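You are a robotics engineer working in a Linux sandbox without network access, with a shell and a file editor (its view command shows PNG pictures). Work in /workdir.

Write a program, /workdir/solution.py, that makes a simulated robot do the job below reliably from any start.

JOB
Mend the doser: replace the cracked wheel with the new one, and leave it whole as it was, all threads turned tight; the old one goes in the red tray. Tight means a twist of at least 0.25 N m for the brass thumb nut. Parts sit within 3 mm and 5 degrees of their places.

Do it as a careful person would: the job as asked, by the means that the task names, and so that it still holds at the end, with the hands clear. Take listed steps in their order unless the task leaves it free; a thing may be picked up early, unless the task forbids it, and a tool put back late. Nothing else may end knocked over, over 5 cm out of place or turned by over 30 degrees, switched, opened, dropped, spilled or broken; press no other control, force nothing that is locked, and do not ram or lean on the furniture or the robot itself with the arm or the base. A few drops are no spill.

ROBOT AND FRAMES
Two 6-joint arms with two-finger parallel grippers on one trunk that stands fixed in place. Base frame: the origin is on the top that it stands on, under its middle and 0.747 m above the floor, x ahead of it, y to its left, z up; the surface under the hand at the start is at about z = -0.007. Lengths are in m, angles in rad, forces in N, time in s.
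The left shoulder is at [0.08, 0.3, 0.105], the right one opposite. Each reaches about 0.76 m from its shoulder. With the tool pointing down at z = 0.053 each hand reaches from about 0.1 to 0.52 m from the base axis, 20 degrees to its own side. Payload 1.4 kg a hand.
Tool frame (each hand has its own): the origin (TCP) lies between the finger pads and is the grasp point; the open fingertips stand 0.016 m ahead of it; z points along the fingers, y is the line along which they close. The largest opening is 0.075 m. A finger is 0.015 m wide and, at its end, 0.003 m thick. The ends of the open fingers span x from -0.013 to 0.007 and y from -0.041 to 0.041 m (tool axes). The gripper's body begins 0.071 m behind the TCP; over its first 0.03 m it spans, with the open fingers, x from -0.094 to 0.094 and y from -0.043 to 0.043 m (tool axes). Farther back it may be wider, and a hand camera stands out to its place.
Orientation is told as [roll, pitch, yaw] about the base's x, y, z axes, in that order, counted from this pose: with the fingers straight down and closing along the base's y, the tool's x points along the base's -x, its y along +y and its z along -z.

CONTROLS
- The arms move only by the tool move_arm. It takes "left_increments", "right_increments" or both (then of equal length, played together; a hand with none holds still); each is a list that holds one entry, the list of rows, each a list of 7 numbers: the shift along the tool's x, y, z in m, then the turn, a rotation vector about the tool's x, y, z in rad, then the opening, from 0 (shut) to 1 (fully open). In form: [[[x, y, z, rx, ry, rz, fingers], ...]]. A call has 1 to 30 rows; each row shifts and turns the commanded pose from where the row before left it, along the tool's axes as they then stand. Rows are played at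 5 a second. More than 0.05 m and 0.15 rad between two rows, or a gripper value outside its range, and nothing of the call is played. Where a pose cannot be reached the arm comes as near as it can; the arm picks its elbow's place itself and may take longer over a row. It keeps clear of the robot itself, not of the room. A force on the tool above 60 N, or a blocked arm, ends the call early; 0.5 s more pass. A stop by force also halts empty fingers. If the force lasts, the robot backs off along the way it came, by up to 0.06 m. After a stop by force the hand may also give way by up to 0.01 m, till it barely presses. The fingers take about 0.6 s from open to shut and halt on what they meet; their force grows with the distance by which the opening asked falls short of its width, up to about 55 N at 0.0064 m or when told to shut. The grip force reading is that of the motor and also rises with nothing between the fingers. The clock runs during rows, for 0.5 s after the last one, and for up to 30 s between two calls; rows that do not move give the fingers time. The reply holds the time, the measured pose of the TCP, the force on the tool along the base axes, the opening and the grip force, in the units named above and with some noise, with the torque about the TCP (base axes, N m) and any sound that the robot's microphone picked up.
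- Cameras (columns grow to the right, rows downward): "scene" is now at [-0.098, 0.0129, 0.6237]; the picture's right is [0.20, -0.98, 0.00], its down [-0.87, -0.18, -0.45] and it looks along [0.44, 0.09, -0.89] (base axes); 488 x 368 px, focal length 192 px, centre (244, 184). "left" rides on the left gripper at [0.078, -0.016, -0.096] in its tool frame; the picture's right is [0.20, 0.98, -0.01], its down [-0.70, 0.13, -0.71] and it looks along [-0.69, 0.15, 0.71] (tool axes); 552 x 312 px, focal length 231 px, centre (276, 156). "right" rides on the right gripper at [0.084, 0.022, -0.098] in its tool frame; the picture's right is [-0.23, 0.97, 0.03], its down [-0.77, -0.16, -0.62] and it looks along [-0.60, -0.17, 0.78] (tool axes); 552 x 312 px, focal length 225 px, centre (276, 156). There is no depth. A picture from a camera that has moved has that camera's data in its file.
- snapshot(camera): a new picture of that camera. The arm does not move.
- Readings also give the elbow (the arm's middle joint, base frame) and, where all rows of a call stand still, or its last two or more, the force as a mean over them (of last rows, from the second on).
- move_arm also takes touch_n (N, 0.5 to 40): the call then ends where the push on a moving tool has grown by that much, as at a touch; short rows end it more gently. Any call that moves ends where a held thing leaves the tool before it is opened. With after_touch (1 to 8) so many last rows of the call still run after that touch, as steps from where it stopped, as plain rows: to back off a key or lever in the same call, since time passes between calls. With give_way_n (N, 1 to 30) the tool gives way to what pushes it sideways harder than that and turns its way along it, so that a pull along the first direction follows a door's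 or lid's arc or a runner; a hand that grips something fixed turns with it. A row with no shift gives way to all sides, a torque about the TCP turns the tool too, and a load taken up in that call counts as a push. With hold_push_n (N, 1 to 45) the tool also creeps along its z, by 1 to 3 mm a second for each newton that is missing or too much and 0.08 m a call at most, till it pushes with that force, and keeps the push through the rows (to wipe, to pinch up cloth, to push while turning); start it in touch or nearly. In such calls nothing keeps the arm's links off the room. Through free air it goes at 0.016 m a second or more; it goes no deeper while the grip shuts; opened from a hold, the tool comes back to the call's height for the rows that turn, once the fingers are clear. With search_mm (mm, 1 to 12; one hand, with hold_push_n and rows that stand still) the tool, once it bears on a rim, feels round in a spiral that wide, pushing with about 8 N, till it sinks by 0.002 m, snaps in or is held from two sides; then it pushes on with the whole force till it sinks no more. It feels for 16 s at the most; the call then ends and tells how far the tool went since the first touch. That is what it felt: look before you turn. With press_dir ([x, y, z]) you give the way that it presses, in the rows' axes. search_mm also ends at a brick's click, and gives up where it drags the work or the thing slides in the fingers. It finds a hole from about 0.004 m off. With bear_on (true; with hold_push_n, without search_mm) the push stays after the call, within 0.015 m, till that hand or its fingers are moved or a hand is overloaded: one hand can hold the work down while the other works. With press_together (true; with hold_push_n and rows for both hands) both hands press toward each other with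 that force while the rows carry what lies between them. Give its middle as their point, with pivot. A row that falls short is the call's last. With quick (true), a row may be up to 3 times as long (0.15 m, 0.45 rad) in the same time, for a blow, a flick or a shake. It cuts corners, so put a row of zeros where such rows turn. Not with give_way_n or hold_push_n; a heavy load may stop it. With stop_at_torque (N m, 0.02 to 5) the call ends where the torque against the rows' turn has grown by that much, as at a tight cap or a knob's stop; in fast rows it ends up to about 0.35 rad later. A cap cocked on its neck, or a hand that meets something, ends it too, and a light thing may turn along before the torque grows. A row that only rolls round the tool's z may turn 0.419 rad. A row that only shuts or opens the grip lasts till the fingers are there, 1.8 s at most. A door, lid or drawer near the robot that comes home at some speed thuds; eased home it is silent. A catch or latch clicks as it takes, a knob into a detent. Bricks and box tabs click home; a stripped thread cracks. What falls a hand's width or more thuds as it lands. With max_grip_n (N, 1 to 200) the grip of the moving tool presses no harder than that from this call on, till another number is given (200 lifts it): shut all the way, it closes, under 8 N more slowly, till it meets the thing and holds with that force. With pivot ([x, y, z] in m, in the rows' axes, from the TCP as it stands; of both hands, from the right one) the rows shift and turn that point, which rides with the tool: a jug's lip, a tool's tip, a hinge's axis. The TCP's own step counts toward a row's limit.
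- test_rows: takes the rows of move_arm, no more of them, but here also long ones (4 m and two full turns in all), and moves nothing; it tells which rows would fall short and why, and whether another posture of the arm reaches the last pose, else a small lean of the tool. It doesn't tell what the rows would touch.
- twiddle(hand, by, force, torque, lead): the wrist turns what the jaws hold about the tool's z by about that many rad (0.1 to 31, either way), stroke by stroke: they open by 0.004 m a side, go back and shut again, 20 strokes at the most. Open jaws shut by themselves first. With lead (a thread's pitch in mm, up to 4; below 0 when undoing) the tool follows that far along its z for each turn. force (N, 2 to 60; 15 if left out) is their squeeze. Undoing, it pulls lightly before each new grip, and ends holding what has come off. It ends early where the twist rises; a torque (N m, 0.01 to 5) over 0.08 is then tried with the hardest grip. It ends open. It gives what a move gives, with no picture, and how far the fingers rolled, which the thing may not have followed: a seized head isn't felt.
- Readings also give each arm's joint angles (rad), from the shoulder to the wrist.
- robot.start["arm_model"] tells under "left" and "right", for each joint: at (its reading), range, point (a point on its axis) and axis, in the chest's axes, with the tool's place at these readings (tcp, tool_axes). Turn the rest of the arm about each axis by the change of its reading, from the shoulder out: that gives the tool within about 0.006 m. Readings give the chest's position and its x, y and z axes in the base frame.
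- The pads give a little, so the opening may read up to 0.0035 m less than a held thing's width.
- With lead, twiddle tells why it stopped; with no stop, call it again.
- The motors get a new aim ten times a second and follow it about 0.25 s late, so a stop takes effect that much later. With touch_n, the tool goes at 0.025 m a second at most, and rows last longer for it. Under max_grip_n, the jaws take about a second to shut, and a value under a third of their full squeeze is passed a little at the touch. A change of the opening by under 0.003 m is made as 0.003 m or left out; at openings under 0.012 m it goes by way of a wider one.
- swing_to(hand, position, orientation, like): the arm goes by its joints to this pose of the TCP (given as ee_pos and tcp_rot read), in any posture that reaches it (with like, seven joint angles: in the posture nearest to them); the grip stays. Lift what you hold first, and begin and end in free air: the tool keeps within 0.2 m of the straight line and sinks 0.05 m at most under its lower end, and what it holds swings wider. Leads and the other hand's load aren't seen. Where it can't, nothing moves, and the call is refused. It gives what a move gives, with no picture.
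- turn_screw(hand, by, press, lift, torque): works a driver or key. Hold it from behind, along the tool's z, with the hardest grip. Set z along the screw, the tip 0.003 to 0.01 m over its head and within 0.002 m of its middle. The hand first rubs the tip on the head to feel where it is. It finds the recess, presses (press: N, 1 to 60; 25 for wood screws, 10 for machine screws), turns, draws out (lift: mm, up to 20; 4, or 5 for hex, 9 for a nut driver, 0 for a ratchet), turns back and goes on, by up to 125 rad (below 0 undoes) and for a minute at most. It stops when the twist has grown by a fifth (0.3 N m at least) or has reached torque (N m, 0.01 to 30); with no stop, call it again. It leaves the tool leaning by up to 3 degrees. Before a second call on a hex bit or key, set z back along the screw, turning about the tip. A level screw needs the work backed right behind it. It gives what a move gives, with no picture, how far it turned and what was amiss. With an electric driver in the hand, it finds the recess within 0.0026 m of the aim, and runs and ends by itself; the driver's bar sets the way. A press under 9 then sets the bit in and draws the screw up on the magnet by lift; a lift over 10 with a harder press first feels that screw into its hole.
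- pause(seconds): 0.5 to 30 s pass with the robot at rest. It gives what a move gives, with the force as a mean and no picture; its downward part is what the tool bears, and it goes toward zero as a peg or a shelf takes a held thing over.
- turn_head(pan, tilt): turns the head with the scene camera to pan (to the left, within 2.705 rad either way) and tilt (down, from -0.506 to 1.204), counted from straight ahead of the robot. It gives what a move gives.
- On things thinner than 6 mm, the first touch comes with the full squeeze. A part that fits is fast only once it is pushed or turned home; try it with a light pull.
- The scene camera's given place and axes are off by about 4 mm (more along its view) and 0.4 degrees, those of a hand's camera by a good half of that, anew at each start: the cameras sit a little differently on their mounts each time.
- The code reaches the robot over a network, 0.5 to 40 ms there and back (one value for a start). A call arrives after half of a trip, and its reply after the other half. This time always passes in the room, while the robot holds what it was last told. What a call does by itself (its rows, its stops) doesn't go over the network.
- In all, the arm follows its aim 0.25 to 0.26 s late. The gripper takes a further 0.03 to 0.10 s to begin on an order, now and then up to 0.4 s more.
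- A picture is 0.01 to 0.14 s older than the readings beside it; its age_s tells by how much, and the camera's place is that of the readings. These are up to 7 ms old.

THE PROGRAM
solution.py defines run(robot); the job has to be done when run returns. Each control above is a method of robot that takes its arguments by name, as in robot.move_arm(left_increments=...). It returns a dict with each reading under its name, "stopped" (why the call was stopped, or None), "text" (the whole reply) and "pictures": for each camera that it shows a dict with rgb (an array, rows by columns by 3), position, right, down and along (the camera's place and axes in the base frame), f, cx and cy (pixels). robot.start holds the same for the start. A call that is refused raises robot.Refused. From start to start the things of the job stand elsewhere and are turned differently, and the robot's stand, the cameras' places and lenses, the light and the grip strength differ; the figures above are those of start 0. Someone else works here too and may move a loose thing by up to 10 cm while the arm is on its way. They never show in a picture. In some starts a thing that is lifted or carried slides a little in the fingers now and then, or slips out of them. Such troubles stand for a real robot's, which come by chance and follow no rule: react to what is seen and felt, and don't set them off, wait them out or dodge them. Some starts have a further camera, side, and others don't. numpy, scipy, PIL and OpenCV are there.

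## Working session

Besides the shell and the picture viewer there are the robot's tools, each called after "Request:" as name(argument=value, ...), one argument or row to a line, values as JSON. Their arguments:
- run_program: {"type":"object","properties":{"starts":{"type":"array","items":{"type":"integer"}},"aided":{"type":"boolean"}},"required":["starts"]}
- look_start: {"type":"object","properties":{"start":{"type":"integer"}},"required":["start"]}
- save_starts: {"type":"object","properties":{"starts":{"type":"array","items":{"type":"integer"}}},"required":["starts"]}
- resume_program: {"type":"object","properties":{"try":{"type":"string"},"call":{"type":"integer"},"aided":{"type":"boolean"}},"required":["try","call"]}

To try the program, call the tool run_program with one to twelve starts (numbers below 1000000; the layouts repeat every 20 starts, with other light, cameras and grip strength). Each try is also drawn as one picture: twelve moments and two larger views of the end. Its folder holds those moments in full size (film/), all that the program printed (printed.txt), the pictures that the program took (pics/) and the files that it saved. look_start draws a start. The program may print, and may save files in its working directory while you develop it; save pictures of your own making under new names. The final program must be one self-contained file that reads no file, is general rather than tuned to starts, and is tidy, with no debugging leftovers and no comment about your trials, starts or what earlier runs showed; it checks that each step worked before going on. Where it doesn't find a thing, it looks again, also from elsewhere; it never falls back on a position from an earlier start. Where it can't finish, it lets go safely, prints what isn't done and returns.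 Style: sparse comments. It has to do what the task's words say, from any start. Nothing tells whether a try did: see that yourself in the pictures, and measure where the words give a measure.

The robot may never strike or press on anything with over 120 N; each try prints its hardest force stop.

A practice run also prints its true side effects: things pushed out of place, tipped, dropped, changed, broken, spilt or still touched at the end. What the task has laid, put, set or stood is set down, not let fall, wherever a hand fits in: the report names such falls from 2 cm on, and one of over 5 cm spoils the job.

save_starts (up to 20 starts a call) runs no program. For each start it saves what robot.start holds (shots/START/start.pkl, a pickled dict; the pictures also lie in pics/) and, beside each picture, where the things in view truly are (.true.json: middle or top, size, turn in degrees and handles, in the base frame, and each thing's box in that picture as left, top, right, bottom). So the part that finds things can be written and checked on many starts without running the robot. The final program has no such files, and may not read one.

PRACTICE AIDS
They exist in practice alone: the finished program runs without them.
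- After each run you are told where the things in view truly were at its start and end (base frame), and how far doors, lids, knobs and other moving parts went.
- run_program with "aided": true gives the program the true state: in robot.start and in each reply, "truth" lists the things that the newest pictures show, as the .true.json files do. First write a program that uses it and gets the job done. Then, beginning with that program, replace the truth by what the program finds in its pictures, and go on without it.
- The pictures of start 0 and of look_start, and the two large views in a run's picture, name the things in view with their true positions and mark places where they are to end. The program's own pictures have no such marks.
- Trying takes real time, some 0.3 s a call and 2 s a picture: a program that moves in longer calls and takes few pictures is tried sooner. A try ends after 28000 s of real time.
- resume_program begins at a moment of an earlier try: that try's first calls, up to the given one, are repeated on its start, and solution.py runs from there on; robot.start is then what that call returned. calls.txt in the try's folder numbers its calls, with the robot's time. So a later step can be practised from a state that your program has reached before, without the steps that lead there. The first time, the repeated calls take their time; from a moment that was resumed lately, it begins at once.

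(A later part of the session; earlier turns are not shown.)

```bash
cd /workdir; cat src/a_base.py src/b_vision.py src/c_shapes.py
```

```text
"""Replaces the doser's cracked wheel, guided by the hand cameras."""
import copy
from collections import namedtuple
from itertools import product

import cv2
import numpy as np
from scipy import ndimage
from scipy.linalg import block_diag
from scipy.spatial.transform import Rotation

MM = 1e-3
UP = np.array([0.0, 0.0, 1.0])
Record = namedtuple("Record", "arm q seen unit weight")


class Failed(Exception):
    """A step that could not be done."""


# ---------------------------------------------------------------- poses

def rot(v):
    angle = np.sqrt(v[0] ** 2 + v[1] ** 2 + v[2] ** 2)
    if angle < 1e-12:
        return np.eye(3)
    x, y, z = np.asarray(v) / angle
    k = np.array([[0, -z, y], [z, 0, -x], [-y, x, 0]])
    return np.eye(3) + np.sin(angle) * k + (1 - np.cos(angle)) * k @ k


def rotvec(R):
    v = np.array([R[2, 1] - R[1, 2], R[0, 2] - R[2, 0], R[1, 0] - R[0, 1]]) / 2
    sin, cos = np.linalg.norm(v), (np.trace(R) - 1) / 2
    if cos < -0.9:
        return Rotation.from_matrix(R).as_rotvec()
    return v * (np.arctan2(sin, cos) / sin) if sin > 1e-9 else v


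def pose(p=(0, 0, 0), turn=(0, 0, 0)):
    T = np.eye(4)
    T[:3, :3], T[:3, 3] = rot(turn), p
    return T


def inv(T):
    out = np.eye(4)
    out[:3, :3], out[:3, 3] = T[:3, :3].T, -T[:3, 3] @ T[:3, :3]
    return out


def apply(T, points):
    return np.asarray(points) @ T[:3, :3].T + T[:3, 3]


def nudged(T, shift=(0, 0, 0), turn=(0, 0, 0)):
    """T shifted, and turned about its own origin, both in the outer axes."""
    out = T.copy()
    out[:3, :3] = rot(turn) @ T[:3, :3]
    out[:3, 3] += shift
    return out


def raised(T, dz):
    return nudged(T, UP * dz)


def gap(A, B):
    """The shift and turn that nudge A onto B."""
    return np.r_[B[:3, 3] - A[:3, 3], rotvec(B[:3, :3] @ A[:3, :3].T)]


def between(A, B, share):
    d = gap(A, B) * share
    return nudged(A, d[:3], d[3:])


def heading(v):
    return np.arctan2(v[1], v[0])


def direction(angle):
    return np.array([np.cos(angle), np.sin(angle), 0.0])


def wrap(angle, period=2 * np.pi):
    return (angle + period / 2) % period - period / 2


def norm(v):
    return float(np.linalg.norm(v))


def slant(T):
    return float(np.arccos(np.clip(T[2, 2], -1, 1)))


def tool_pose(p, yaw, pitch=0.0):
    """Fingers down, the camera looking along yaw; pitch swings the fingertips forward."""
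    T = pose(p, UP * yaw) @ pose(turn=(0, -pitch, 0))
    return T @ np.diag([-1.0, 1, -1, 1])


def jacobian(f, x, step=1e-6):
    y = f(x)
    return y, np.stack([(f(x + step * e) - y) / step for e in np.eye(len(x))], axis=1)


class Chain:
    """Kinematics of one arm."""
    JOINTS = [0, 1, 3, 4, 5, 6]

    def __init__(self, start, side):
        model, chest = start["arm_model"][side], np.array(start["chest position"])
        self.at = np.array(model["at"])[self.JOINTS]
        self.low, self.high = np.array(model["range"])[self.JOINTS].T
        self.points = np.array(model["point"])[self.JOINTS] + chest
        axes = np.array(model["axis"])[self.JOINTS]
        self.axes = axes / np.linalg.norm(axes, axis=1, keepdims=True)
        turn = Rotation.from_matrix(np.array(model["tool_axes"]).T).as_rotvec()
        self.tool = pose(np.array(model["tcp"]) + chest, turn)
        self.base = self.points[0]
        self.cross = np.array([np.cross(np.eye(3), a) for a in self.axes])
        self.square = self.cross @ self.cross

    def links(self, q):
        d = (q - self.at)[:, None, None]
        steps = np.tile(np.eye(4), (6, 1, 1))
        steps[:, :3, :3] += np.sin(d) * self.cross + (1 - np.cos(d)) * self.square
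        steps[:, :3, 3] = self.points - (steps[:, :3, :3] @ self.points[:, :, None])[:, :, 0]
        for i in range(1, 6):
            steps[i] = steps[i - 1] @ steps[i]
        return steps

    def fk(self, q):
        return self.links(q)[5] @ self.tool

    def motion(self, q):
        """The tool's pose and its rate of change with each joint."""
        links = self.links(q)
        T = links[5] @ self.tool
        axes = (links[:, :3, :3] @ self.axes[:, :, None])[:, :, 0]
        points = (links[:, :3, :3] @ self.points[:, :, None])[:, :, 0] + links[:, :3, 3]
        return T, np.vstack([np.cross(axes, T[:3, 3] - points).T, axes.T])

    def ik(self, T, q):
        for _ in range(25):
            now, J = self.motion(q)
            error = gap(now, T)
            if np.abs(error).max() < 1e-5:
                return q
            step = np.linalg.solve(J.T @ J + 1e-6 * np.eye(6), J.T @ error)
            q = q + step * min(1.0, 0.6 / np.abs(step).max())
        return None

    def margin(self, q):
        return -1.0 if q is None else float(np.minimum(q - self.low, self.high - q).min())


# ---------------------------------------------------------------- shapes and pictures

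def circle(x, y, z, radius, count, arc=(0, 2 * np.pi)):
    a = arc[0] + (np.arange(count) + 0.5) * (arc[1] - arc[0]) / count
    cos, sin = np.cos(a), np.sin(a)
    return np.c_[x + radius * cos, y + radius * sin, 0 * a + z, -sin, cos, 0 * a]


def polyline(corners, counts):
    corners, marks = np.array(corners, float), []
    for a, b, count in zip(corners, corners[1:], counts):
        along = (np.arange(count)[:, None] + 0.5) / count
        marks.append(np.c_[a + along * (b - a), np.tile((b - a) / norm(b - a), (count, 1))])
    return np.vstack(marks)


class Shape:
    """What a picture shows of a rigid thing, in mm.

    marks are points on sharp edges with their tangents; rims are marks that show only from
    their left. drums and blocks are upright cylinders (x, y, radius, bottom, top) that hide
    things. Drums also show their sides; blocks do not hide what lies within them.
    """

    def __init__(self, marks=(), drums=(), blocks=(), rims=()):
        self.marks = np.vstack([*marks, *rims])
        self.rim = np.arange(len(self.marks)) >= sum(map(len, marks))
        self.drums = np.array(drums, float).reshape(-1, 5)
        self.blocks = np.array(blocks, float).reshape(-1, 5)
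        self.solids = np.vstack([self.drums, self.blocks])

    def __add__(self, other):
        return Shape([shape.marks[~shape.rim] for shape in (self, other)], [*self.drums, *other.drums],
                     [*self.blocks, *other.blocks], [shape.marks[shape.rim] for shape in (self, other)])

    def __mul__(self, scale):
        return self.at(0, 0, 0, scale)

    def at(self, x, y, z, scale=1.0):
        marks, shift = self.marks * np.repeat([scale, 1], 3) + [x, y, z, 0, 0, 0], [x, y, 0, z, z]
        return Shape([marks[~self.rim]], self.drums * scale + shift, self.blocks * scale + shift, [marks[self.rim]])

    def outline(self, eye):
        marks = [self.marks[~self.rim | (np.cross(self.marks[:, 3:], eye - self.marks[:, :3])[:, 2] > 0)]]
        for x, y, radius, bottom, top in self.drums:
            toward = eye[:2] - [x, y]
            for turn in np.array([-1, 1]) * np.arccos(min(radius / norm(toward), 1)):
                u, v = [x, y] + radius * direction(heading(toward) + turn)[:2]
                marks.append(polyline([(u, v, bottom), (u, v, top)], [5]))
        marks = np.vstack(marks)
        return marks[:, :3], marks[:, 3:]

    def hides(self, points, eye):
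        rays, skin = eye - points, 0.2 * MM
        x, y, radius, bottom, top = self.solids.T[:, :, None]
        rise = np.maximum(rays[:, 2], 1e-6)
        enter = np.clip((bottom + skin - points[:, 2]) / rise, 0, 1)
        leave = np.clip((top - skin - points[:, 2]) / rise, 0, 1)
        dx, dy = points[:, 0] - x, points[:, 1] - y
        nearest = -(dx * rays[:, 0] + dy * rays[:, 1]) / (rays[:, 0] ** 2 + rays[:, 1] ** 2 + 1e-12)
        t = np.clip(nearest, enter, leave)
        inside = np.hypot(dx + t * rays[:, 0], dy + t * rays[:, 1]) < radius - skin
        within = (np.hypot(dx, dy) < radius - skin) & (enter == 0)
        within[:len(self.drums)] = False
        return (inside & ~within & (leave > enter)).any(axis=0)


class View:
    """One picture with the pose T of its camera."""
    BINS = 12

    def __init__(self, picture, T):
        self.rgb, self.T = np.asarray(picture["rgb"], np.uint8), T
        self.f, self.centre = picture["f"], np.array([picture["cx"], picture["cy"]]) - 0.5
        self.image = cv2.GaussianBlur(self.rgb.astype(np.float32), (0, 0), 0.7)
        self.height, self.width = self.rgb.shape[:2]
        self.free = np.ones((self.height, self.width), bool)
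        self.grain = float(np.median(np.linalg.norm(np.diff(self.image[::4], axis=1), axis=2)))
        self.maps = None

    def project(self, points):
        local = apply(inv(self.T), points)
        return local[..., :2] / np.maximum(local[..., 2:], 1e-4) * self.f + self.centre

    def on_level(self, uv, z):
        uv = np.asarray(uv, float)
        rays = np.concatenate([(uv - self.centre) / self.f, np.ones_like(uv[..., :1])], -1) @ self.T[:3, :3].T
        return self.T[:3, 3] + rays * (z - self.T[2, 3]) / np.minimum(rays[..., 2:], -1e-3)

    def pixels(self, uv):
        return (np.clip(uv[..., 1] + 0.5, 0, self.height - 1).astype(int),
                np.clip(uv[..., 0] + 0.5, 0, self.width - 1).astype(int))

    def shows(self, points):
        return self.free[self.pixels(self.project(points))]

    def blank_out(self, hulls):
        """Marks the border and these convex bodies as not to be looked at."""
        mask = np.zeros((self.height, self.width), np.uint8)
        for corners in hulls:
            uv = np.clip(self.project(corners), -5000, 5000).round().astype(np.int32)
            cv2.fillConvexPoly(mask, cv2.convexHull(uv), 1)
        mask[[0, -1]] = mask[:, [0, -1]] = 1
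        self.free, self.maps = cv2.dilate(mask, np.ones((7, 7), np.uint8)) == 0, None

    def normals(self, points, tangents):
        uv = self.project(points)
        along = self.project(points + 1e-4 * tangents) - uv
        along /= np.linalg.norm(along, axis=-1, keepdims=True) + 1e-12
        return uv, along[..., ::-1] * [1, -1]

    def edges_near(self, uv, normals, reach):
        """How far along its normal each point's best edge lies, and how much it counts."""
        steps = np.arange(-reach - 1, reach + 1.01, 0.5)
        profile = 0
        for aside in (-1, 0, 1):
            middle = uv + aside * normals[:, ::-1] * [1, -1]
            line = (middle[:, None] + normals[:, None] * steps[:, None]).astype(np.float32)
            profile = profile + cv2.remap(self.image, line, None, cv2.INTER_CUBIC, borderMode=cv2.BORDER_REPLICATE)
        slope = np.linalg.norm(profile[:, 2:] - profile[:, :-2], axis=2) / 3
        before, here, after, steps = slope[:, :-2], slope[:, 1:-1], slope[:, 2:], steps[2:-2]
        floor = 1.2 + 1.5 * self.grain
        peaks = (here >= after) & (here > before) & (here > floor)
        worth = peaks * np.sqrt(np.minimum(here, 40)) * np.exp(-0.5 * (steps / reach) ** 2)
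        best = np.arange(len(uv)), worth.argmax(axis=1)
        bend = np.minimum(before[best] - 2 * here[best] + after[best], -1e-6)
        offsets = steps[best[1]] + np.clip(0.25 * (before[best] - after[best]) / bend, -0.5, 0.5)
        return offsets, peaks[best] * np.clip(here[best] / floor / 2 - 0.4, 0, 1)

    def edginess(self, uv, normals):
        """How well the picture's edges, widened a little, agree with these."""
        if self.maps is None:
            dy, dx = np.gradient(self.image, axis=(0, 1))
            xx, yy, xy = (dx * dx).sum(2), (dy * dy).sum(2), (dx * dy).sum(2)
            angle = np.arctan2(2 * xy, xx - yy) / 2
            strength = np.sqrt(xx + yy)
            ridge = (strength / (cv2.dilate(strength, np.ones((3, 3))) + 1e-6)) ** 2
            strength = np.clip((strength - 1.5 * self.grain - 1) / 8, 0, 1) * ridge * self.free
            maps = []
            for k in range(self.BINS):
                m = (strength * np.cos(angle - k * np.pi / self.BINS) ** 12).astype(np.float32)
                m = cv2.GaussianBlur(cv2.dilate(m, np.ones((3, 3))), (0, 0), 1.0)
                maps.append((m - cv2.blur(m, (25, 25)) - 0.1) * self.free)
            self.maps = np.array(maps, np.float32)
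        bins = np.round(np.arctan2(normals[..., 1], normals[..., 0]) / np.pi * self.BINS).astype(int)
        return self.maps[(bins % self.BINS, *self.pixels(uv))]

    def visible(self, shape, T, others=(), whole=False):
        eye = apply(inv(T), self.T[:3, 3])
        points, tangents = shape.outline(eye)
        seen = ~shape.hides(points, eye)
        points, tangents = apply(T, points), tangents @ T[:3, :3].T
        for other, where in others:
            seen &= ~other.hides(apply(inv(where), points), apply(inv(where), self.T[:3, 3]))
        seen &= whole | self.shows(points)
        return points[seen], tangents[seen]

    def rates(self, points, normals, origin):
        """Pixels along the normals for a unit nudge of a body about its origin."""
        local = apply(inv(self.T), points)
        depth = local[:, 2:]
        push = np.c_[normals, -(normals * local[:, :2] / depth).sum(axis=1)] * self.f / depth @ self.T[:3, :3].T
        return np.c_[push, np.cross(points - origin, push)]


class Sighting:
    """A shape's pose T fitted to the edges of one picture.

    The columns of spread are nudges of guess, each as large as its expected error.
    """
    NOISE = 1.0

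    def __init__(self, view, shape, guess, spread, others=(), x=None, reaches=(4, 3, 3, 2, 2, 2)):
        self.view, self.T, self.count, self.support, self.score = view, guess, 0, 0.0, -np.inf
        x = np.zeros(spread.shape[1]) if x is None else x
        for reach in reaches:
            self.T = nudged(guess, *np.split(spread @ x, 2))
            points, tangents = view.visible(shape, self.T, others)
            if len(points) < 8:
                return
            uv, normals = view.normals(points, tangents)
            offsets, found = view.edges_near(uv, normals, reach)
            rates = view.rates(points, normals, self.T[:3, 3])
            J, step, misses = rates @ spread, 0 * x, offsets
            for width in (reach / 2, reach / 3, reach / 4):
                weights = found / (1 + (misses / width) ** 2) / self.NOISE ** 2
                step = np.linalg.solve(J.T * weights @ J + np.eye(len(x)), J.T * weights @ offsets - x)
                misses = offsets - J @ step
            x = x + step
        self.T = nudged(guess, *np.split(spread @ x, 2))
        self.information = rates.T * weights @ rates
        self.count, self.surprise = len(points), norm(x)
        self.support = float(np.mean(found * np.exp(-(misses / 0.8) ** 2)))
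        self.score = (self.support - 0.25) * self.count - 0.5 * self.surprise ** 2


def scan(view, shape, guess, spread, others, count, budget):
    """The best few cells, with their scores, of a grid over the likely poses around guess."""
    points, tangents = view.visible(shape, guess, others, whole=True)
    skip = 1 + len(points) // 140
    points, tangents = points[::skip], tangents[::skip]
    normals = view.normals(points, tangents)[1]
    J = (view.rates(points, normals, guess[:3, 3]) @ spread)[view.shows(points)]
    if len(J) < 8:
        return []
    sizes, axes = np.linalg.svd(J / np.sqrt(len(J)), full_matrices=False)[1:]
    pitch = 1.6
    while np.prod(2 * np.floor(3 * sizes / pitch - 0.5).clip(0) + 1) > budget:
        pitch *= 1.1
    ranges = [np.arange(-n, n + 1) for n in np.floor(3 * sizes / pitch - 0.5).clip(0)]
    cells = np.stack(np.meshgrid(*ranges), -1).reshape(-1, len(sizes))
    xs = cells * pitch / np.maximum(sizes, 1e-6) @ axes
    likely = (xs ** 2).sum(axis=1) < 12
    cells, xs, scores = cells[likely], xs[likely], []
    for nudges in np.array_split(xs @ spread.T, 1 + len(xs) // 500):
        turns = Rotation.from_rotvec(nudges[:, 3:]).as_matrix().transpose(0, 2, 1)
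        moved = (points - guess[:3, 3]) @ turns + (guess[:3, 3] + nudges[:, :3])[:, None]
        scores.append(view.edginess(view.project(moved), normals).sum(axis=1))
    scores, best = np.concatenate(scores) * skip - 0.5 * (xs ** 2).sum(axis=1), []
    while len(best) < count and scores.max() > -np.inf:
        k = scores.argmax()
        best.append((scores[k], xs[k]))
        scores[np.abs(cells - cells[k]).max(axis=1) <= 1] = -np.inf
    return best


def locate(view, shape, guess, spread, others=()):
    starts = [None] + [x for _, x in scan(view, shape, guess, spread, others, 3, 20000) if x.any()]
    return max((Sighting(view, shape, guess, spread, others, x) for x in starts), key=lambda fit: fit.score)


FINGER_BACK = [(6.9, 2.7, 16.1), (7.6, 7.5, -12.4), (6.6, 24.5, -51.4), (6.6, 25.4, -61)]
FINGER_FACE = [(5.7, 0.3, 16.8), (-6.7, -0.3, 12.7), (-55, 2.5, -42)]
FINGER_ROOT = [(7, 0, -64), (7, 26, -64), (-76, 0, -66), (-76, 26, -66)]
PALM = [(x, y, z) for x in (-94, 9) for y in (-48, 48) for z in (-62, -104)]
TIP, WIDEST = 16 * MM, 75 * MM
STUD_Y, STUD_TOP, SPINDLE_TOP, HOPPER_X = 74, 88, 101.2, 39.8


def finger_shape(width, eye):
    """The fingers' outline in the tool's axes."""
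    marks = []
    for side in (-1, 1):
        lines = [polyline(FINGER_BACK, [10, 14, 4]), polyline([(6, 0.9, 16.6), (6.6, 2.1, 16.3)], [3])]
        if width / 2 - side * eye[1] > 3 * MM:
            lines.append(polyline(FINGER_FACE, [3, 16]))
        marks.append((np.vstack(lines) + [0, width / 2 / MM, 0, 0, 0, 0]) * [1, side, 1, 1, side, 1])
    return Shape(marks) * MM


def hand_hulls(width):
    """The gripper as convex bodies in the tool's axes."""
    knee = [FINGER_BACK[1], (7.6, 0, -12.4), (-29, 0, -12.4), (-29, 7.5, -12.4)]
    pieces = [FINGER_BACK[:1] + FINGER_FACE[:2] + knee, knee + FINGER_BACK[2:] + FINGER_ROOT]
    fingers = [(np.array(p) * MM + [0, width / 2, 0]) * [1, side, 1] for p in pieces for side in (-1, 1)]
    return fingers + [np.array(PALM) * MM]


def diamond(z, density=1):
    """The outline of the housing and its cover, counter-clockwise."""
    middle, end = 59, 13.7
    a = np.arcsin((middle - end) / STUD_Y)
    flank = polyline([middle * direction(a) + [0, 0, z], end * direction(a) + [0, STUD_Y, z]], [11 * density])
    half = np.vstack([circle(0, 0, z, middle, 16 * density, (-a, a)), flank, flank * [-1, 1, 1, 1, -1, 1],
                      circle(0, STUD_Y, z, end, 7 * density, (a, np.pi - a))])
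    return np.vstack([half, half * [-1, -1, 1, -1, -1, 1]])


def rounded_box(z, x, y, corner):
    x, y = x - corner, y - corner
    quarter = np.vstack([polyline([(x + corner, 0, z), (x + corner, y, z)], [7]),
                         circle(x, y, z, corner, 2, (0, np.pi / 2)),
                         polyline([(x, y + corner, z), (0, y + corner, z)], [7])])
    return np.vstack([quarter * [a, b, 1, a, b, 1] for a in (-1, 1) for b in (-1, 1)])


STUD = Shape([circle(0, 0, STUD_TOP, 1.6, 4)], [(0, 0, 3, 71, 85)])
SPINDLE = Shape([circle(0, 0, SPINDLE_TOP, 2.8, 8)], blocks=[(0, 0, 4, 54, 99)])
HOUSING = Shape(
    [polyline([(x, y * 92.3, 4.3) for x, y in ((-55.2, -1), (-55.2, 1), (64.8, 1), (64.8, -1), (-55.2, -1))],
              [28, 18, 28, 18]),
     diamond(42.6), diamond(65.7), circle(0, 0, 65.5, 51.2, 60), circle(-37, 0, 54, 9.6, 14)],
    blocks=[(0, STUD_Y * k, 59 - 45.3 * abs(k), 42.6, 65.5) for k in np.linspace(-1, 1, 9)]
    + [(0, y, 10, 4, 43) for y in (-62, 62)])
WHEEL = Shape(
    [circle(0, 0, 11, 50, 56), circle(0, 0, 0, 50, 40), circle(0, 0, 30.6, 11.15, 22), circle(0, 0, 30.6, 4.7, 12)]
    + [circle(*(37 * direction(k * np.pi / 3))[:2], 11, 9.5, 14) for k in range(6)],
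    [(0, 0, 11.15, 11, 30.6), (0, 0, 50, 0, 11)])
COVER = Shape(
    [circle(0, 0, 4.5, 11.8, 20), circle(HOPPER_X, 0, 51.9, 18.4, 32), circle(HOPPER_X, 0, 47.85, 19.45, 16),
     circle(HOPPER_X, 0, 24.8, 18.8, 20)],
    [(HOPPER_X, 0, 18.8, 24.8, 47.85)], [(HOPPER_X, 0, 18.4, 47.85, 51.9)],
    [diamond(4.5, 2), diamond(0, 2) * [1, 1, 1, -1, -1, 1]])
NUT = Shape([circle(0, 0, 14.6, 11.75, 32), circle(0, 0, 5.45, 11.85, 22), circle(0, 0, 14.6, 2.9, 10)],
            [(0, 0, 11.85, 5.45, 14.6)])
KNOB = Shape([circle(0, 0, 23.2, 12.25, 32), circle(0, 0, 19.35, 14.75, 32), circle(0, 0, 0.1, 14.75, 32)],
             [(0, 0, 15.1, 1, 18.4)], [(0, 0, 12.25, 18.4, 23.2), (0, 0, 13.4, 18.4, 21.3)])
TRAY = Shape([rounded_box(24, 79.7, 74.7, 12), rounded_box(0.5, 77, 72, 10)],
             blocks=[(x, y, 55, 0, 25) for x in (-22, 22) for y in (-17, 17)]
             + [(x, y, 22, 0, 25) for x in (-56, 56) for y in (-51, 51)])
```

```bash
cd /workdir; cat src/d_arm.py src/e_scene.py
```

```text
# ---------------------------------------------------------------- arms

def shifted(twists, start, end):
    """Twists about the point start, told about the point end."""
    return np.vstack([twists[:3] + np.cross(twists[3:].T, end - start).T, twists[3:]])


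def eased(count):
    t = np.arange(1, count + 1) / count
    return t * t * (3 - 2 * t)


class Arm:
    """One arm with its camera, and a model of how far the hand is from its readings.

    errors: six joint offsets, three sags, the foot's shift and tilt, the hand's shift and turn.
    """
    BAND = np.array([6.5, 11, 9, 8.5, 8.5, 7.5]) * MM
    STIFFNESS = np.array([80, 80, 80, 10, 10, 10])
    PLAY = np.array([1.8, 0.5, 0, 1.1, 1.4, 0.7]) * MM
    USUAL = np.array([3, 4, -3, 0, 0, 0, -15, 0, 0, 1.5, 0, -3, 0, -15, -0.9, 0, -0.3, 0, 0, 0]) * MM
    SPREAD = np.diag([10, 12, 12, 55, 35, 45, 25, 25, 25, 3, 3, 3, 5, 7, 0.7, 0.6, 0.7, 3, 3, 3]) * MM
    SPREAD[[9, 11], 3] = np.array([0.21, -0.07]) * SPREAD[3, 3]

    def __init__(self, robot, side):
        self.robot, self.side, self.chain = robot, side, Chain(robot.start, side)
        self.errors, self.gain, self.q, self.heard = self.USUAL, np.ones(6), self.chain.at, ""
        self.read(robot.start, np.zeros(6))
        self.opening, self.command, self.stopped = self.width, self.q, None
        picture = robot.start["pictures"].get(side) or robot.snapshot(camera=side)["pictures"][side]
        axes = np.array([picture["right"], picture["down"], picture["along"]]).T
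        self.mount = inv(self.told) @ pose(picture["position"], Rotation.from_matrix(axes).as_rotvec())
        self.first_view = HandView(picture, self)

    def call(self, control, **arguments):
        reply = getattr(self.robot, control)(**arguments)
        self.heard += "".join(line for line in reply["text"].splitlines() if line.startswith("heard"))
        return reply

    def read(self, reply, ways):
        def get(name):
            return np.array(reply[f"{self.side}_{name}"], float)

        turn = Rotation.from_euler("xyz", get("tcp_rot")).as_rotvec()
        self.told = pose(get("ee_pos"), turn) @ np.diag([-1.0, 1, -1, 1])
        coarse = get("joint angles")[Chain.JOINTS]
        motors = self.chain.ik(self.told, coarse)
        motors = coarse if motors is None else motors
        self.q = np.clip(self.q - 10 * ways, motors - self.PLAY, motors + self.PLAY)
        self.width, self.force, self.torque = float(get("gripper_width")), get("force"), get("wrist_torque")

    def frames(self):
        e = self.errors
        return pose(e[9:12], [e[12], e[13], 0]), pose(e[14:17], e[17:])

    def bend(self, q):
        return self.errors[:6] + np.r_[0, self.errors[6:9] * self.chain.motion(q)[1][2, 1:4], 0, 0]

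    def hand(self, q=None):
        q = self.q if q is None else q
        foot, tool = self.frames()
        return foot @ self.chain.fk(q + self.bend(q)) @ tool

    def hand_rates(self, q):
        """How the hand's pose changes with each of the errors."""
        T, J = self.chain.motion(q + self.errors[:6])
        foot = shifted(np.eye(6), np.zeros(3), T[:3, 3])[:, :5]
        return np.c_[J, J[:, 1:4] * J[2, 1:4], foot, np.kron(np.eye(2), T[:3, :3])]

    def bearing(self, p):
        return heading(p[:2] - self.chain.base[:2])

    def joints(self, T, seed=None):
        """The joint angles that bring the hand to T, or None."""
        if seed is None:
            bearing = self.bearing(T[:3, 3])
            seed = np.array([bearing, 0.2, 1.4, 1.4, np.pi / 2, wrap(heading(-T[:3, 0]) - bearing)])
            seed[[0, 5]] *= np.sign(self.chain.axes[[0, 5], 2])
        foot, tool = self.frames()
        q = self.chain.ik(inv(foot) @ T @ inv(tool), seed)
        if q is not None:
            q = q - self.bend(q - self.errors[:6])
        return q if self.chain.margin(q) > 0.025 else None

    def reach(self, T, seed=None):
        """Joint angles for T, with the hand leaning outward as far as it has to."""
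        axis = np.cross(direction(self.bearing(T[:3, 3])), UP)
        for lean in np.arange(0, 1.1, 0.04):
            q = self.joints(nudged(T, turn=axis * lean), seed)
            if self.chain.margin(q) > 0.04:
                return q
        raise Failed(f"the {self.side} arm cannot reach {T[:3, 3].round(2)}")

    def play(self, path, openings=None, free=True, push=0.0, **options):
        """Follows joint angles. Each command leads by what friction and a downward push hold back."""
        openings = np.broadcast_to(self.opening if openings is None else openings, len(path))
        q, ways, rows, T = self.q, np.zeros(6), [], self.chain.fk(self.command)
        for goal, opening in zip(path, openings):
            moves = (np.abs(goal - q) > 0.9 * MM) | (ways * (goal - q) > 0)
            ways, q = np.where(moves, np.sign(goal - q), ways), np.where(moves, goal, q)
            command = q + ways * self.BAND - push * self.chain.motion(q)[1][2] / self.STIFFNESS
            command = np.clip(command, self.chain.low + 0.01, self.chain.high - 0.01)
            step = inv(T) @ self.chain.fk(command)
            T = T @ step
            rows.append([*step[:3, 3], *rotvec(step[:3, :3]), np.clip(opening / WIDEST, 0, 1)])
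        for batch in np.array_split(np.round(rows, 7), 1 + (len(rows) - 1) // 30):
            if (np.linalg.norm(batch[:, :6].reshape(-1, 2, 3), axis=2) > [0.049, 0.148]).any():
                options["quick"] = True
            reply = self.call("move_arm", **{f"{self.side}_increments": [batch.tolist()]}, **options)
            self.stopped = reply["stopped"] or ("out of reach" if "out of reach" in reply["text"] else None)
            if self.stopped:
                break
        self.read(reply, ways)
        self.opening, self.command = openings[-1], self.q if self.stopped else command
        if self.stopped:
            self.gain = np.ones(6)
            if free or "left the tool" in self.stopped:
                raise Failed(f"the {self.side} arm was stopped: {self.stopped}")
        elif free:
            # The robot does not tell its commanded pose; where the free arm comes to rest does.
            command = command + self.gain * (self.q - q) * np.abs(ways)
            self.command = np.clip(command, self.q - 2 * self.BAND, self.q + 2 * self.BAND)
            self.gain = np.maximum(self.gain / (1 + self.gain * np.abs(ways)), 0.25)

    def swing(self, *goals, opening=None):
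        """Moves through joint angles, easing in and out."""
        knots = np.array([self.q, *goals])
        steps = [max(norm(gap(self.hand(a), self.hand(b))[:3]) / 0.035, np.abs(a - b)[[0, 4, 5]].sum() / 0.24,
                     np.abs(a - b).max() / 0.2, 1e-3) for a, b in zip(knots, knots[1:])]
        ends = np.cumsum([0, *steps])
        times = eased(int(ends[-1]) + 2) * ends[-1]
        self.play(np.array([np.interp(times, ends, angles) for angles in knots.T]).T, opening)

    def follow(self, poses, openings=None, **options):
        path = [self.q]
        for T in poses:
            q = self.joints(T, path[-1])
            path.append(self.reach(T, path[-1]) if q is None else q)
        self.play(path[1:], openings, **options)

    def line(self, goal, pace=10 * MM, opening=None, **options):
        start = self.hand()
        d = gap(start, goal)
        count = int(max(norm(d[:3]) / pace, norm(d[3:]) / 0.09)) + 1
        self.follow([between(start, goal, share) for share in eased(count)], opening, **options)

    def grip(self, opening):
        self.play([self.q, self.q], [self.opening, opening], free=opening > 0)

    def twist(self):
        self.read(self.call("pause", seconds=0.5), np.zeros(6))
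        return self.torque[2]

    def body(self, width):
        """Points all over the hand and its camera, in the tool's axes."""
        camera = apply(self.mount, [(x, y, z) for x in (-0.026, 0.026) for y in (-0.026, 0.026) for z in (-0.034, 0.004)])
        shares = np.linspace(0, 1, 7)[:, None, None, None]
        points = np.vstack([(hull * shares + hull[:, None] * (1 - shares)).reshape(-1, 3)
                            for hull in hand_hulls(width) + [camera]])
        cells = points // np.where(points[:, 2:] > -0.02, 4 * MM, 12 * MM)
        return points[np.unique(np.c_[cells, points[:, 2] > -0.02], axis=0, return_index=True)[1]]

    def look(self):
        return HandView(self.call("snapshot", camera=self.side)["pictures"][self.side], self)

    def preview(self, width, load=()):
        """A view for trying out what the camera would see with this opening and load."""
        view = copy.copy(self.first_view)
        view.width_read = width
        return view.place(load)

    def find_mount(self, views):
        """Places the camera on its bracket by where the fingers appear."""
        shifts = np.stack(np.meshgrid(*[np.arange(-9, 10) * MM] * 3), -1).reshape(-1, 3)
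        nominal, scores, outlines = self.mount, 0, []
        for view in views:
            view.T = nominal
            view.blank_out([])
            outlines.append(finger_shape(view.width_read, nominal[:3, 3]).outline(nominal[:3, 3]))
            uv = view.project(outlines[-1][0] - shifts[:, None])
            scores = scores + view.edginess(uv, view.normals(*outlines[-1])[1]).sum(axis=1)
        prior = np.diag(np.repeat([2.5 * MM, 0.003], 3) ** -2.0)
        x = np.r_[shifts[scores.argmax()], 0, 0, 0]
        for reach in (6, 4, 3, 2, 2, 2):
            H, b = prior.copy(), -prior @ x
            for view, (points, tangents) in zip(views, outlines):
                view.T = nudged(nominal, x[:3], x[3:])
                uv, normals = view.normals(points, tangents)
                offsets, found = view.edges_near(uv, normals, reach)
                weights = found * view.shows(points) / (1 + (5 * offsets / reach) ** 2)
                J = -view.rates(points, normals, view.T[:3, 3])
                H, b = H + J.T * weights @ J, b + J.T * weights @ offsets
            x = x + np.linalg.solve(H, b)
        self.mount = nudged(nominal, x[:3], x[3:])
        for view in views:
            view.place()


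class HandView(View):
    def __init__(self, picture, arm):
        super().__init__(picture, None)
        self.arm, self.q, self.width_read = arm, arm.q, arm.width
        self.place()

    def place(self, load=()):
        self.hand = self.arm.hand(self.q)
        self.T = self.hand @ self.arm.mount
        self.blank_out([apply(self.hand, hull) for hull in [*hand_hulls(self.width_read), *load]])
        return self


# ---------------------------------------------------------------- finding things

CELL = 5 * MM
TINTS = {
    "orange": lambda red, yellow, light: (red > 0.33) & (red < 1.2) & (yellow > 0.1),
    "red": lambda red, yellow, light: (red > 0.4) & (yellow < 0.7 * red),
    "yellow": lambda red, yellow, light: (yellow > 0.6) & (yellow > 1.5 * red) & (red > -0.05),
    "brown": lambda red, yellow, light: (red > 0.15) & (red < 0.95) & (yellow > 0.12) & (yellow < 0.3 + red),
    "brass": lambda red, yellow, light: (yellow > 0.22) | (red > 0.4),
    "black": lambda red, yellow, light: light < 0.55,
}


def tinted(view, tint, points):
    rgb = view.image[view.pixels(view.project(points))].clip(0)
    r, g, b = np.moveaxis(np.log(rgb + 12), -1, 0)
    light = rgb.max(axis=-1) / np.median(view.image[::4, ::4][view.free[::4, ::4]].max(axis=1))
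    return TINTS[tint](r - g, g - b, light) & view.shows(points)


def smooth_regions(view, points):
    """For each point, the number of the picture's edgeless region that it lies in (or 0), and its colour."""
    image = np.log(cv2.GaussianBlur(view.image, (0, 0), 1.3) + 25)
    slope = np.sqrt(sum((d ** 2).sum(axis=2) for d in np.gradient(image, axis=(0, 1))))
    smooth = (slope < 0.012 + 1.5 * np.median(slope[view.free])) & view.free
    pixels = view.pixels(view.project(points))
    return ndimage.label(ndimage.binary_erosion(smooth, np.ones((3, 3))))[0][pixels], image[pixels]


def depth_in(cells):
    return ndimage.distance_transform_edt(cells) * CELL


def level_grid(middle, reach, pitch, z):
    steps = np.arange(-reach, reach, pitch)
    return np.stack(np.meshgrid(middle[0] + steps, middle[1] + steps, [z], indexing="ij"), -1)[:, :, 0]


def loose(xy=0.0, z=0.0, tilt=0.0, yaw=0.0):
    return np.diag([xy, xy, z, tilt, tilt, yaw])


def joined(*spreads):
    return np.linalg.cholesky(sum(s @ s.T for s in spreads) + 1e-12 * np.eye(6))


class Thing:
    """Has a patch (x, z, radius) of one tint, and looks the same every period of yaw (0: any yaw)."""

    def __init__(self, name, shape, tint, patch, period):
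        self.name, self.shape, self.tint, self.period = name, shape, tint, period
        self.patch = np.array(patch, float)
        self.radius, self.height = np.hypot(*shape.marks[:, :2].T).max(), shape.marks[:, 2].max()
        self.T, self.seated, self.proof = None, False, 0.42 if shape is COVER else 0.6


class Part(Thing):
    """A part of the doser, gripped at handle (x, z, width), that goes over a pin (y, top) down to z."""

    def __init__(self, name, shape, tint, patch, period, handle, pin, z):
        super().__init__(name, shape, tint, patch, period)
        self.handle, self.width = np.array([handle[0], 0, handle[1]]), handle[2]
        self.seat, self.depth, self.seated = np.array([0, pin[0], z]), pin[1] - z, True


class Scene:
    """Where things are. Every sighting of the doser also refines the arms' errors."""

    def __init__(self, arms):
        self.arms, self.records = arms, []
        self.doser, self.unit, self.table = None, 1.04 * MM, -5 * MM
        self.basis = block_diag(np.diag([0.1, 0.1, 6 * MM, 1, 0.04]), *[Arm.SPREAD] * len(arms))
        self.x, self.doubt = np.zeros(len(self.basis)), self.basis
        self.old, self.new = [
            Part(name, WHEEL, tint, (0, 11, 50), np.pi / 3, (0, 29.5, 22.3), (0, SPINDLE_TOP), 53.9)
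            for name, tint in (("cracked wheel", "brown"), ("new wheel", "yellow"))]
        self.cover = Part("cover", COVER, "orange", (HOPPER_X, 52, 19), 2 * np.pi, (HOPPER_X, 38, 37.6),
                          (0, SPINDLE_TOP), 65.7)
        self.nuts = [Part(f"{which} thumb nut", NUT, "brass", (0, 11, 13), 0, (0, 18, 23.7), (y, STUD_TOP), 70.2)
                     for which, y in (("left", STUD_Y), ("right", -STUD_Y))]
        self.knob = Part("knob", KNOB, "black", (0, 12, 18), 0, (0, 18.5, 30), (0, SPINDLE_TOP), 86.6)
        self.tray = Thing("red tray", TRAY, "red", (0, 12, 85), np.pi)
        self.parts, self.new.seated = [self.old, self.new, self.cover, *self.nuts, self.knob], False
        self.ground, self.tone = level_grid((0.25, 0), 0.8, CELL, self.table), None
        self.votes = self.room = self.heights = np.zeros(self.ground.shape[:2])

    def size(self, thing):
        return MM if thing is self.tray else self.unit

    def seat(self, part, doser=None):
        return (self.doser if doser is None else doser) @ pose(part.seat * self.unit)

    def lying(self, without=None):
        return [t for t in [self.tray, *self.parts] if t is not without and t.T is not None and not t.seated]

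    def standing(self, without=None):
        """The shapes and poses of the doser and of the things on the table."""
        things = [(thing.shape * self.size(thing), thing.T) for thing in self.lying(without)]
        return [(self.assembly(without) * self.unit, self.doser), *things]

    def obstacles(self, arm, without=None, floor=0.0):
        """A function that tells how far points stay from all that this arm has to keep clear of."""
        posts = [(0, 0, 0.04, 0.065), (-0.01, 0, 0.7, 0.05)]
        for other in self.arms:
            x, y = other.chain.base[:2]
            posts += [(x, y, 0.2, 0.05)] + [(x, y + dy, 0.025, 0.05) for dy in (-0.08, -0.04, 0.04, 0.08)]
            if other is not arm:
                posts += [(*(other.hand()[:2, 3] * k + [x, y] * np.full(2, 1 - k)), 0.6, 0.11) for k in (0.6, 1)]
        for shape, T in self.standing(without):
            if T is self.tray.T:
                posts += [(*p, 6 * MM) for p in apply(T, shape.marks[shape.marks[:, 2] > 0.01, :3])]
            else:
                posts += list(np.c_[apply(T, shape.solids[:, [0, 1, 4]]), shape.solids[:, 2]])
        posts, heights = np.array(posts), self.table + np.maximum(self.heights, floor)

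        def clearance(points):
            x, y, top, radius = posts.T
            beside = np.hypot(points[:, :1] - x, points[:, 1:2] - y) - radius
            i, j, _ = ((points - self.ground[0, 0]) / CELL).round().astype(int).clip(0, len(heights) - 1).T
            return min(np.maximum(beside, points[:, 2:] - top).min(), (points[:, 2] - heights[i, j]).min())

        return clearance

    def map_table(self, views):
        """Finds the bare table and, from what covers it behind the doser, how high the leaflet may stand."""
        self.ground[..., 2] = self.table
        x, y, _ = np.moveaxis(apply(inv(self.doser), self.ground) / self.unit, -1, 0)
        off_plate = np.maximum(abs(x - 5) - 60, abs(y) - 92)
        ring, regions = (off_plate > 8) & (off_plate < 35), [smooth_regions(view, self.ground) for view in views]
        if self.tone is None:
            self.tone = np.median(np.vstack([colours[ring & (labels > 0)] for labels, colours in regions]), axis=0)
        for view, (labels, colours) in zip(views, regions):
            near = view.shows(self.ground) & (np.linalg.norm(self.ground - view.T[:3, 3], axis=-1) < 0.6)
            cast = colours - self.tone
            alike = near & (np.ptp(cast, axis=-1) < 0.12) & (abs(cast.mean(axis=-1)) < 0.5)
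            sizes, agreeing = [np.bincount(labels[cells], minlength=labels.max() + 1) for cells in (near, alike)]
            table = (agreeing > 0.6 * sizes) & (sizes > 600)
            self.votes = self.votes + (table[labels] & (labels > 0) & alike) - 0.24 * near
        labels = ndimage.label(ndimage.binary_opening((self.votes > 0) & (off_plate > 0), iterations=2))[0]
        bare = np.isin(labels, labels[ring & (labels > 0)])
        for thing in self.lying():
            bare |= self.distances(thing.T[:3, 3]) < thing.radius * self.size(thing) + 0.015
        core = depth_in(~bare & (x > 92)) > 0.04
        depth = 0.04 + depth_in(core) - depth_in(~core)
        self.room, self.heights = depth_in(bare), np.minimum(0.1 + 2 * depth, 0.3) * (depth > -0.015)

    def distances(self, point):
        return np.linalg.norm(self.ground[..., :2] - point[:2], axis=-1)

    def assembly(self, without=None):
        """The doser's shape with the parts that are on it."""
        on = [part for part in self.parts if part.seated and part is not without]
        shape = HOUSING
        for part in [self.cover, *self.nuts, self.knob]:
            if part in on:
                shape += part.shape.at(*part.seat)
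            elif part is not self.cover:
                shape += SPINDLE if part is self.knob else STUD.at(0, part.seat[1], 0)
        if self.old in on or self.new in on:
            shape += Shape([circle(0, 0, 84.5, 11.15, 22)], [(0, 0, 11.15, 70, 84.5), (0, 0, 49, 54, 64.5)])
        return shape

    def columns(self, arm):
        return 5 + len(Arm.USUAL) * self.arms.index(arm) + np.arange(len(Arm.USUAL))

    def rates(self, view, origin):
        rates = np.zeros((6, len(self.x)))
        rates[2, 2] = 1
        rates[:, self.columns(view.arm)] = -shifted(view.arm.hand_rates(view.q), view.arm.hand(view.q)[:3, 3], origin)
        return rates

    def doser_rates(self, view):
        rates = self.rates(view, self.doser[:3, 3])
        rates[[0, 1, 5], [0, 1, 3]] = 1
        rates[:3, 4] = apply(view.arm.hand(view.q), view.arm.mount[:3, 3]) - self.doser[:3, 3]
        return rates

    def jitter(self, view, origin):
        return shifted(loose(0.5 * MM, 0.4 * MM, 0.0025, 0.0025), view.hand[:3, 3], origin)

    def spread(self, view, origin):
        """How far off a thing that stands at a known place may appear."""
        return joined(self.rates(view, origin) @ self.doubt, self.jitter(view, origin))

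    def learn(self, sighting):
        view = sighting.view
        if self.doser is None:
            self.doser = self.first = pose([*sighting.T[:2, 3], self.table], UP * heading(sighting.T[:3, 0]))
        jitter = self.jitter(view, sighting.T[:3, 3])
        weight = np.linalg.inv(2 * np.linalg.inv(sighting.information + np.eye(6)) + jitter @ jitter.T)
        self.records.append(Record(view.arm, view.q, inv(view.T) @ sighting.T, self.unit, weight))
        for _ in range(3):
            H, b = np.eye(len(self.x)), -self.x
            for record in self.records:
                seen = record.seen.copy()
                seen[:3, 3] *= self.unit / record.unit
                miss = gap(self.doser, record.arm.hand(record.q) @ record.arm.mount @ seen)
                J, weight = self.doser_rates(record) @ self.basis, record.weight
                if sum(other.arm is record.arm for other in self.records) > 3:
                    weight = weight / (1 + miss @ weight @ miss / 30)
                H, b = H + J.T @ weight @ J, b + J.T @ weight @ miss
            self.x = self.x + np.linalg.solve(H, b)
            values = self.basis @ self.x
            self.doser = nudged(self.first, values[:3], UP * values[3])
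            self.table, self.unit = self.doser[2, 3], 1.04 * MM * np.exp(values[4])
            for arm in self.arms:
                arm.errors = Arm.USUAL + values[self.columns(arm)]
        self.doubt = self.basis @ np.linalg.cholesky(np.linalg.inv(H))

    def sight_doser(self, view, others=(), without=None, slack=2.0):
        spread = joined(self.doser_rates(view) @ self.doubt, slack * self.jitter(view, self.doser[:3, 3]))
        seen = locate(view, self.assembly(without) * self.unit, self.doser, spread, others)
        return seen if seen.support > 0.45 and seen.count > 70 else None

    def patches(self, view, part, middle, reach, count):
        """The places where the picture has most nearly the part's patch of colour."""
        z, radius = part.patch[1:] * self.size(part)
        grid = level_grid(middle, reach, radius / 6, self.table + z)
        patch = tinted(view, part.tint, grid).astype(np.float32)
        worth = cv2.blur(patch, (11, 11)) - 1.2 * cv2.blur(patch, (25, 25))
        peaks = np.argwhere((worth == ndimage.maximum_filter(worth, 9)) & (worth > 0.2))
        places = []
        for i, j in sorted(peaks, key=lambda at: -worth[tuple(at)]):
            if all(norm(grid[i, j] - place) > radius for place in places):
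                places.append(grid[i, j])
        return places[:count]

    def search(self, view, part, middle, reach, count=3, others=()):
        """Sightings of a part that stands on the table anywhere within reach of middle."""
        shape, (x, z, radius) = part.shape * self.size(part), part.patch * self.size(part)
        shape, found = shape.at(-x, 0, -z), []
        for place in self.patches(view, part, middle, reach, count):
            spread, ray = self.spread(view, place), place - view.T[:3, 3]
            spread[:3] = np.outer(ray / ray[2], spread[2])
            spread = joined(spread, loose(1.5 * MM + radius / 10, yaw=0.07 * (part.period > 0)))
            guesses = [pose(place, UP * yaw) for yaw in np.arange(0, max(part.period, 0.1), np.pi / 12)]
            tries = [(*best, guess) for guess in guesses for best in scan(view, shape, guess, spread, others, 3, 2500)]
            tries.sort(key=lambda entry: -entry[0])
            fits = [Sighting(view, shape, guess, spread, others, start, (6, 5, 4, 3, 3, 2, 2))
                    for _, start, guess in tries[:6]]
            if fits:
                found.append(max(fits, key=lambda fit: fit.score))
                found[-1].T = found[-1].T @ pose([-x, 0, -z])
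        return sorted(found, key=lambda fit: -fit.score)
```

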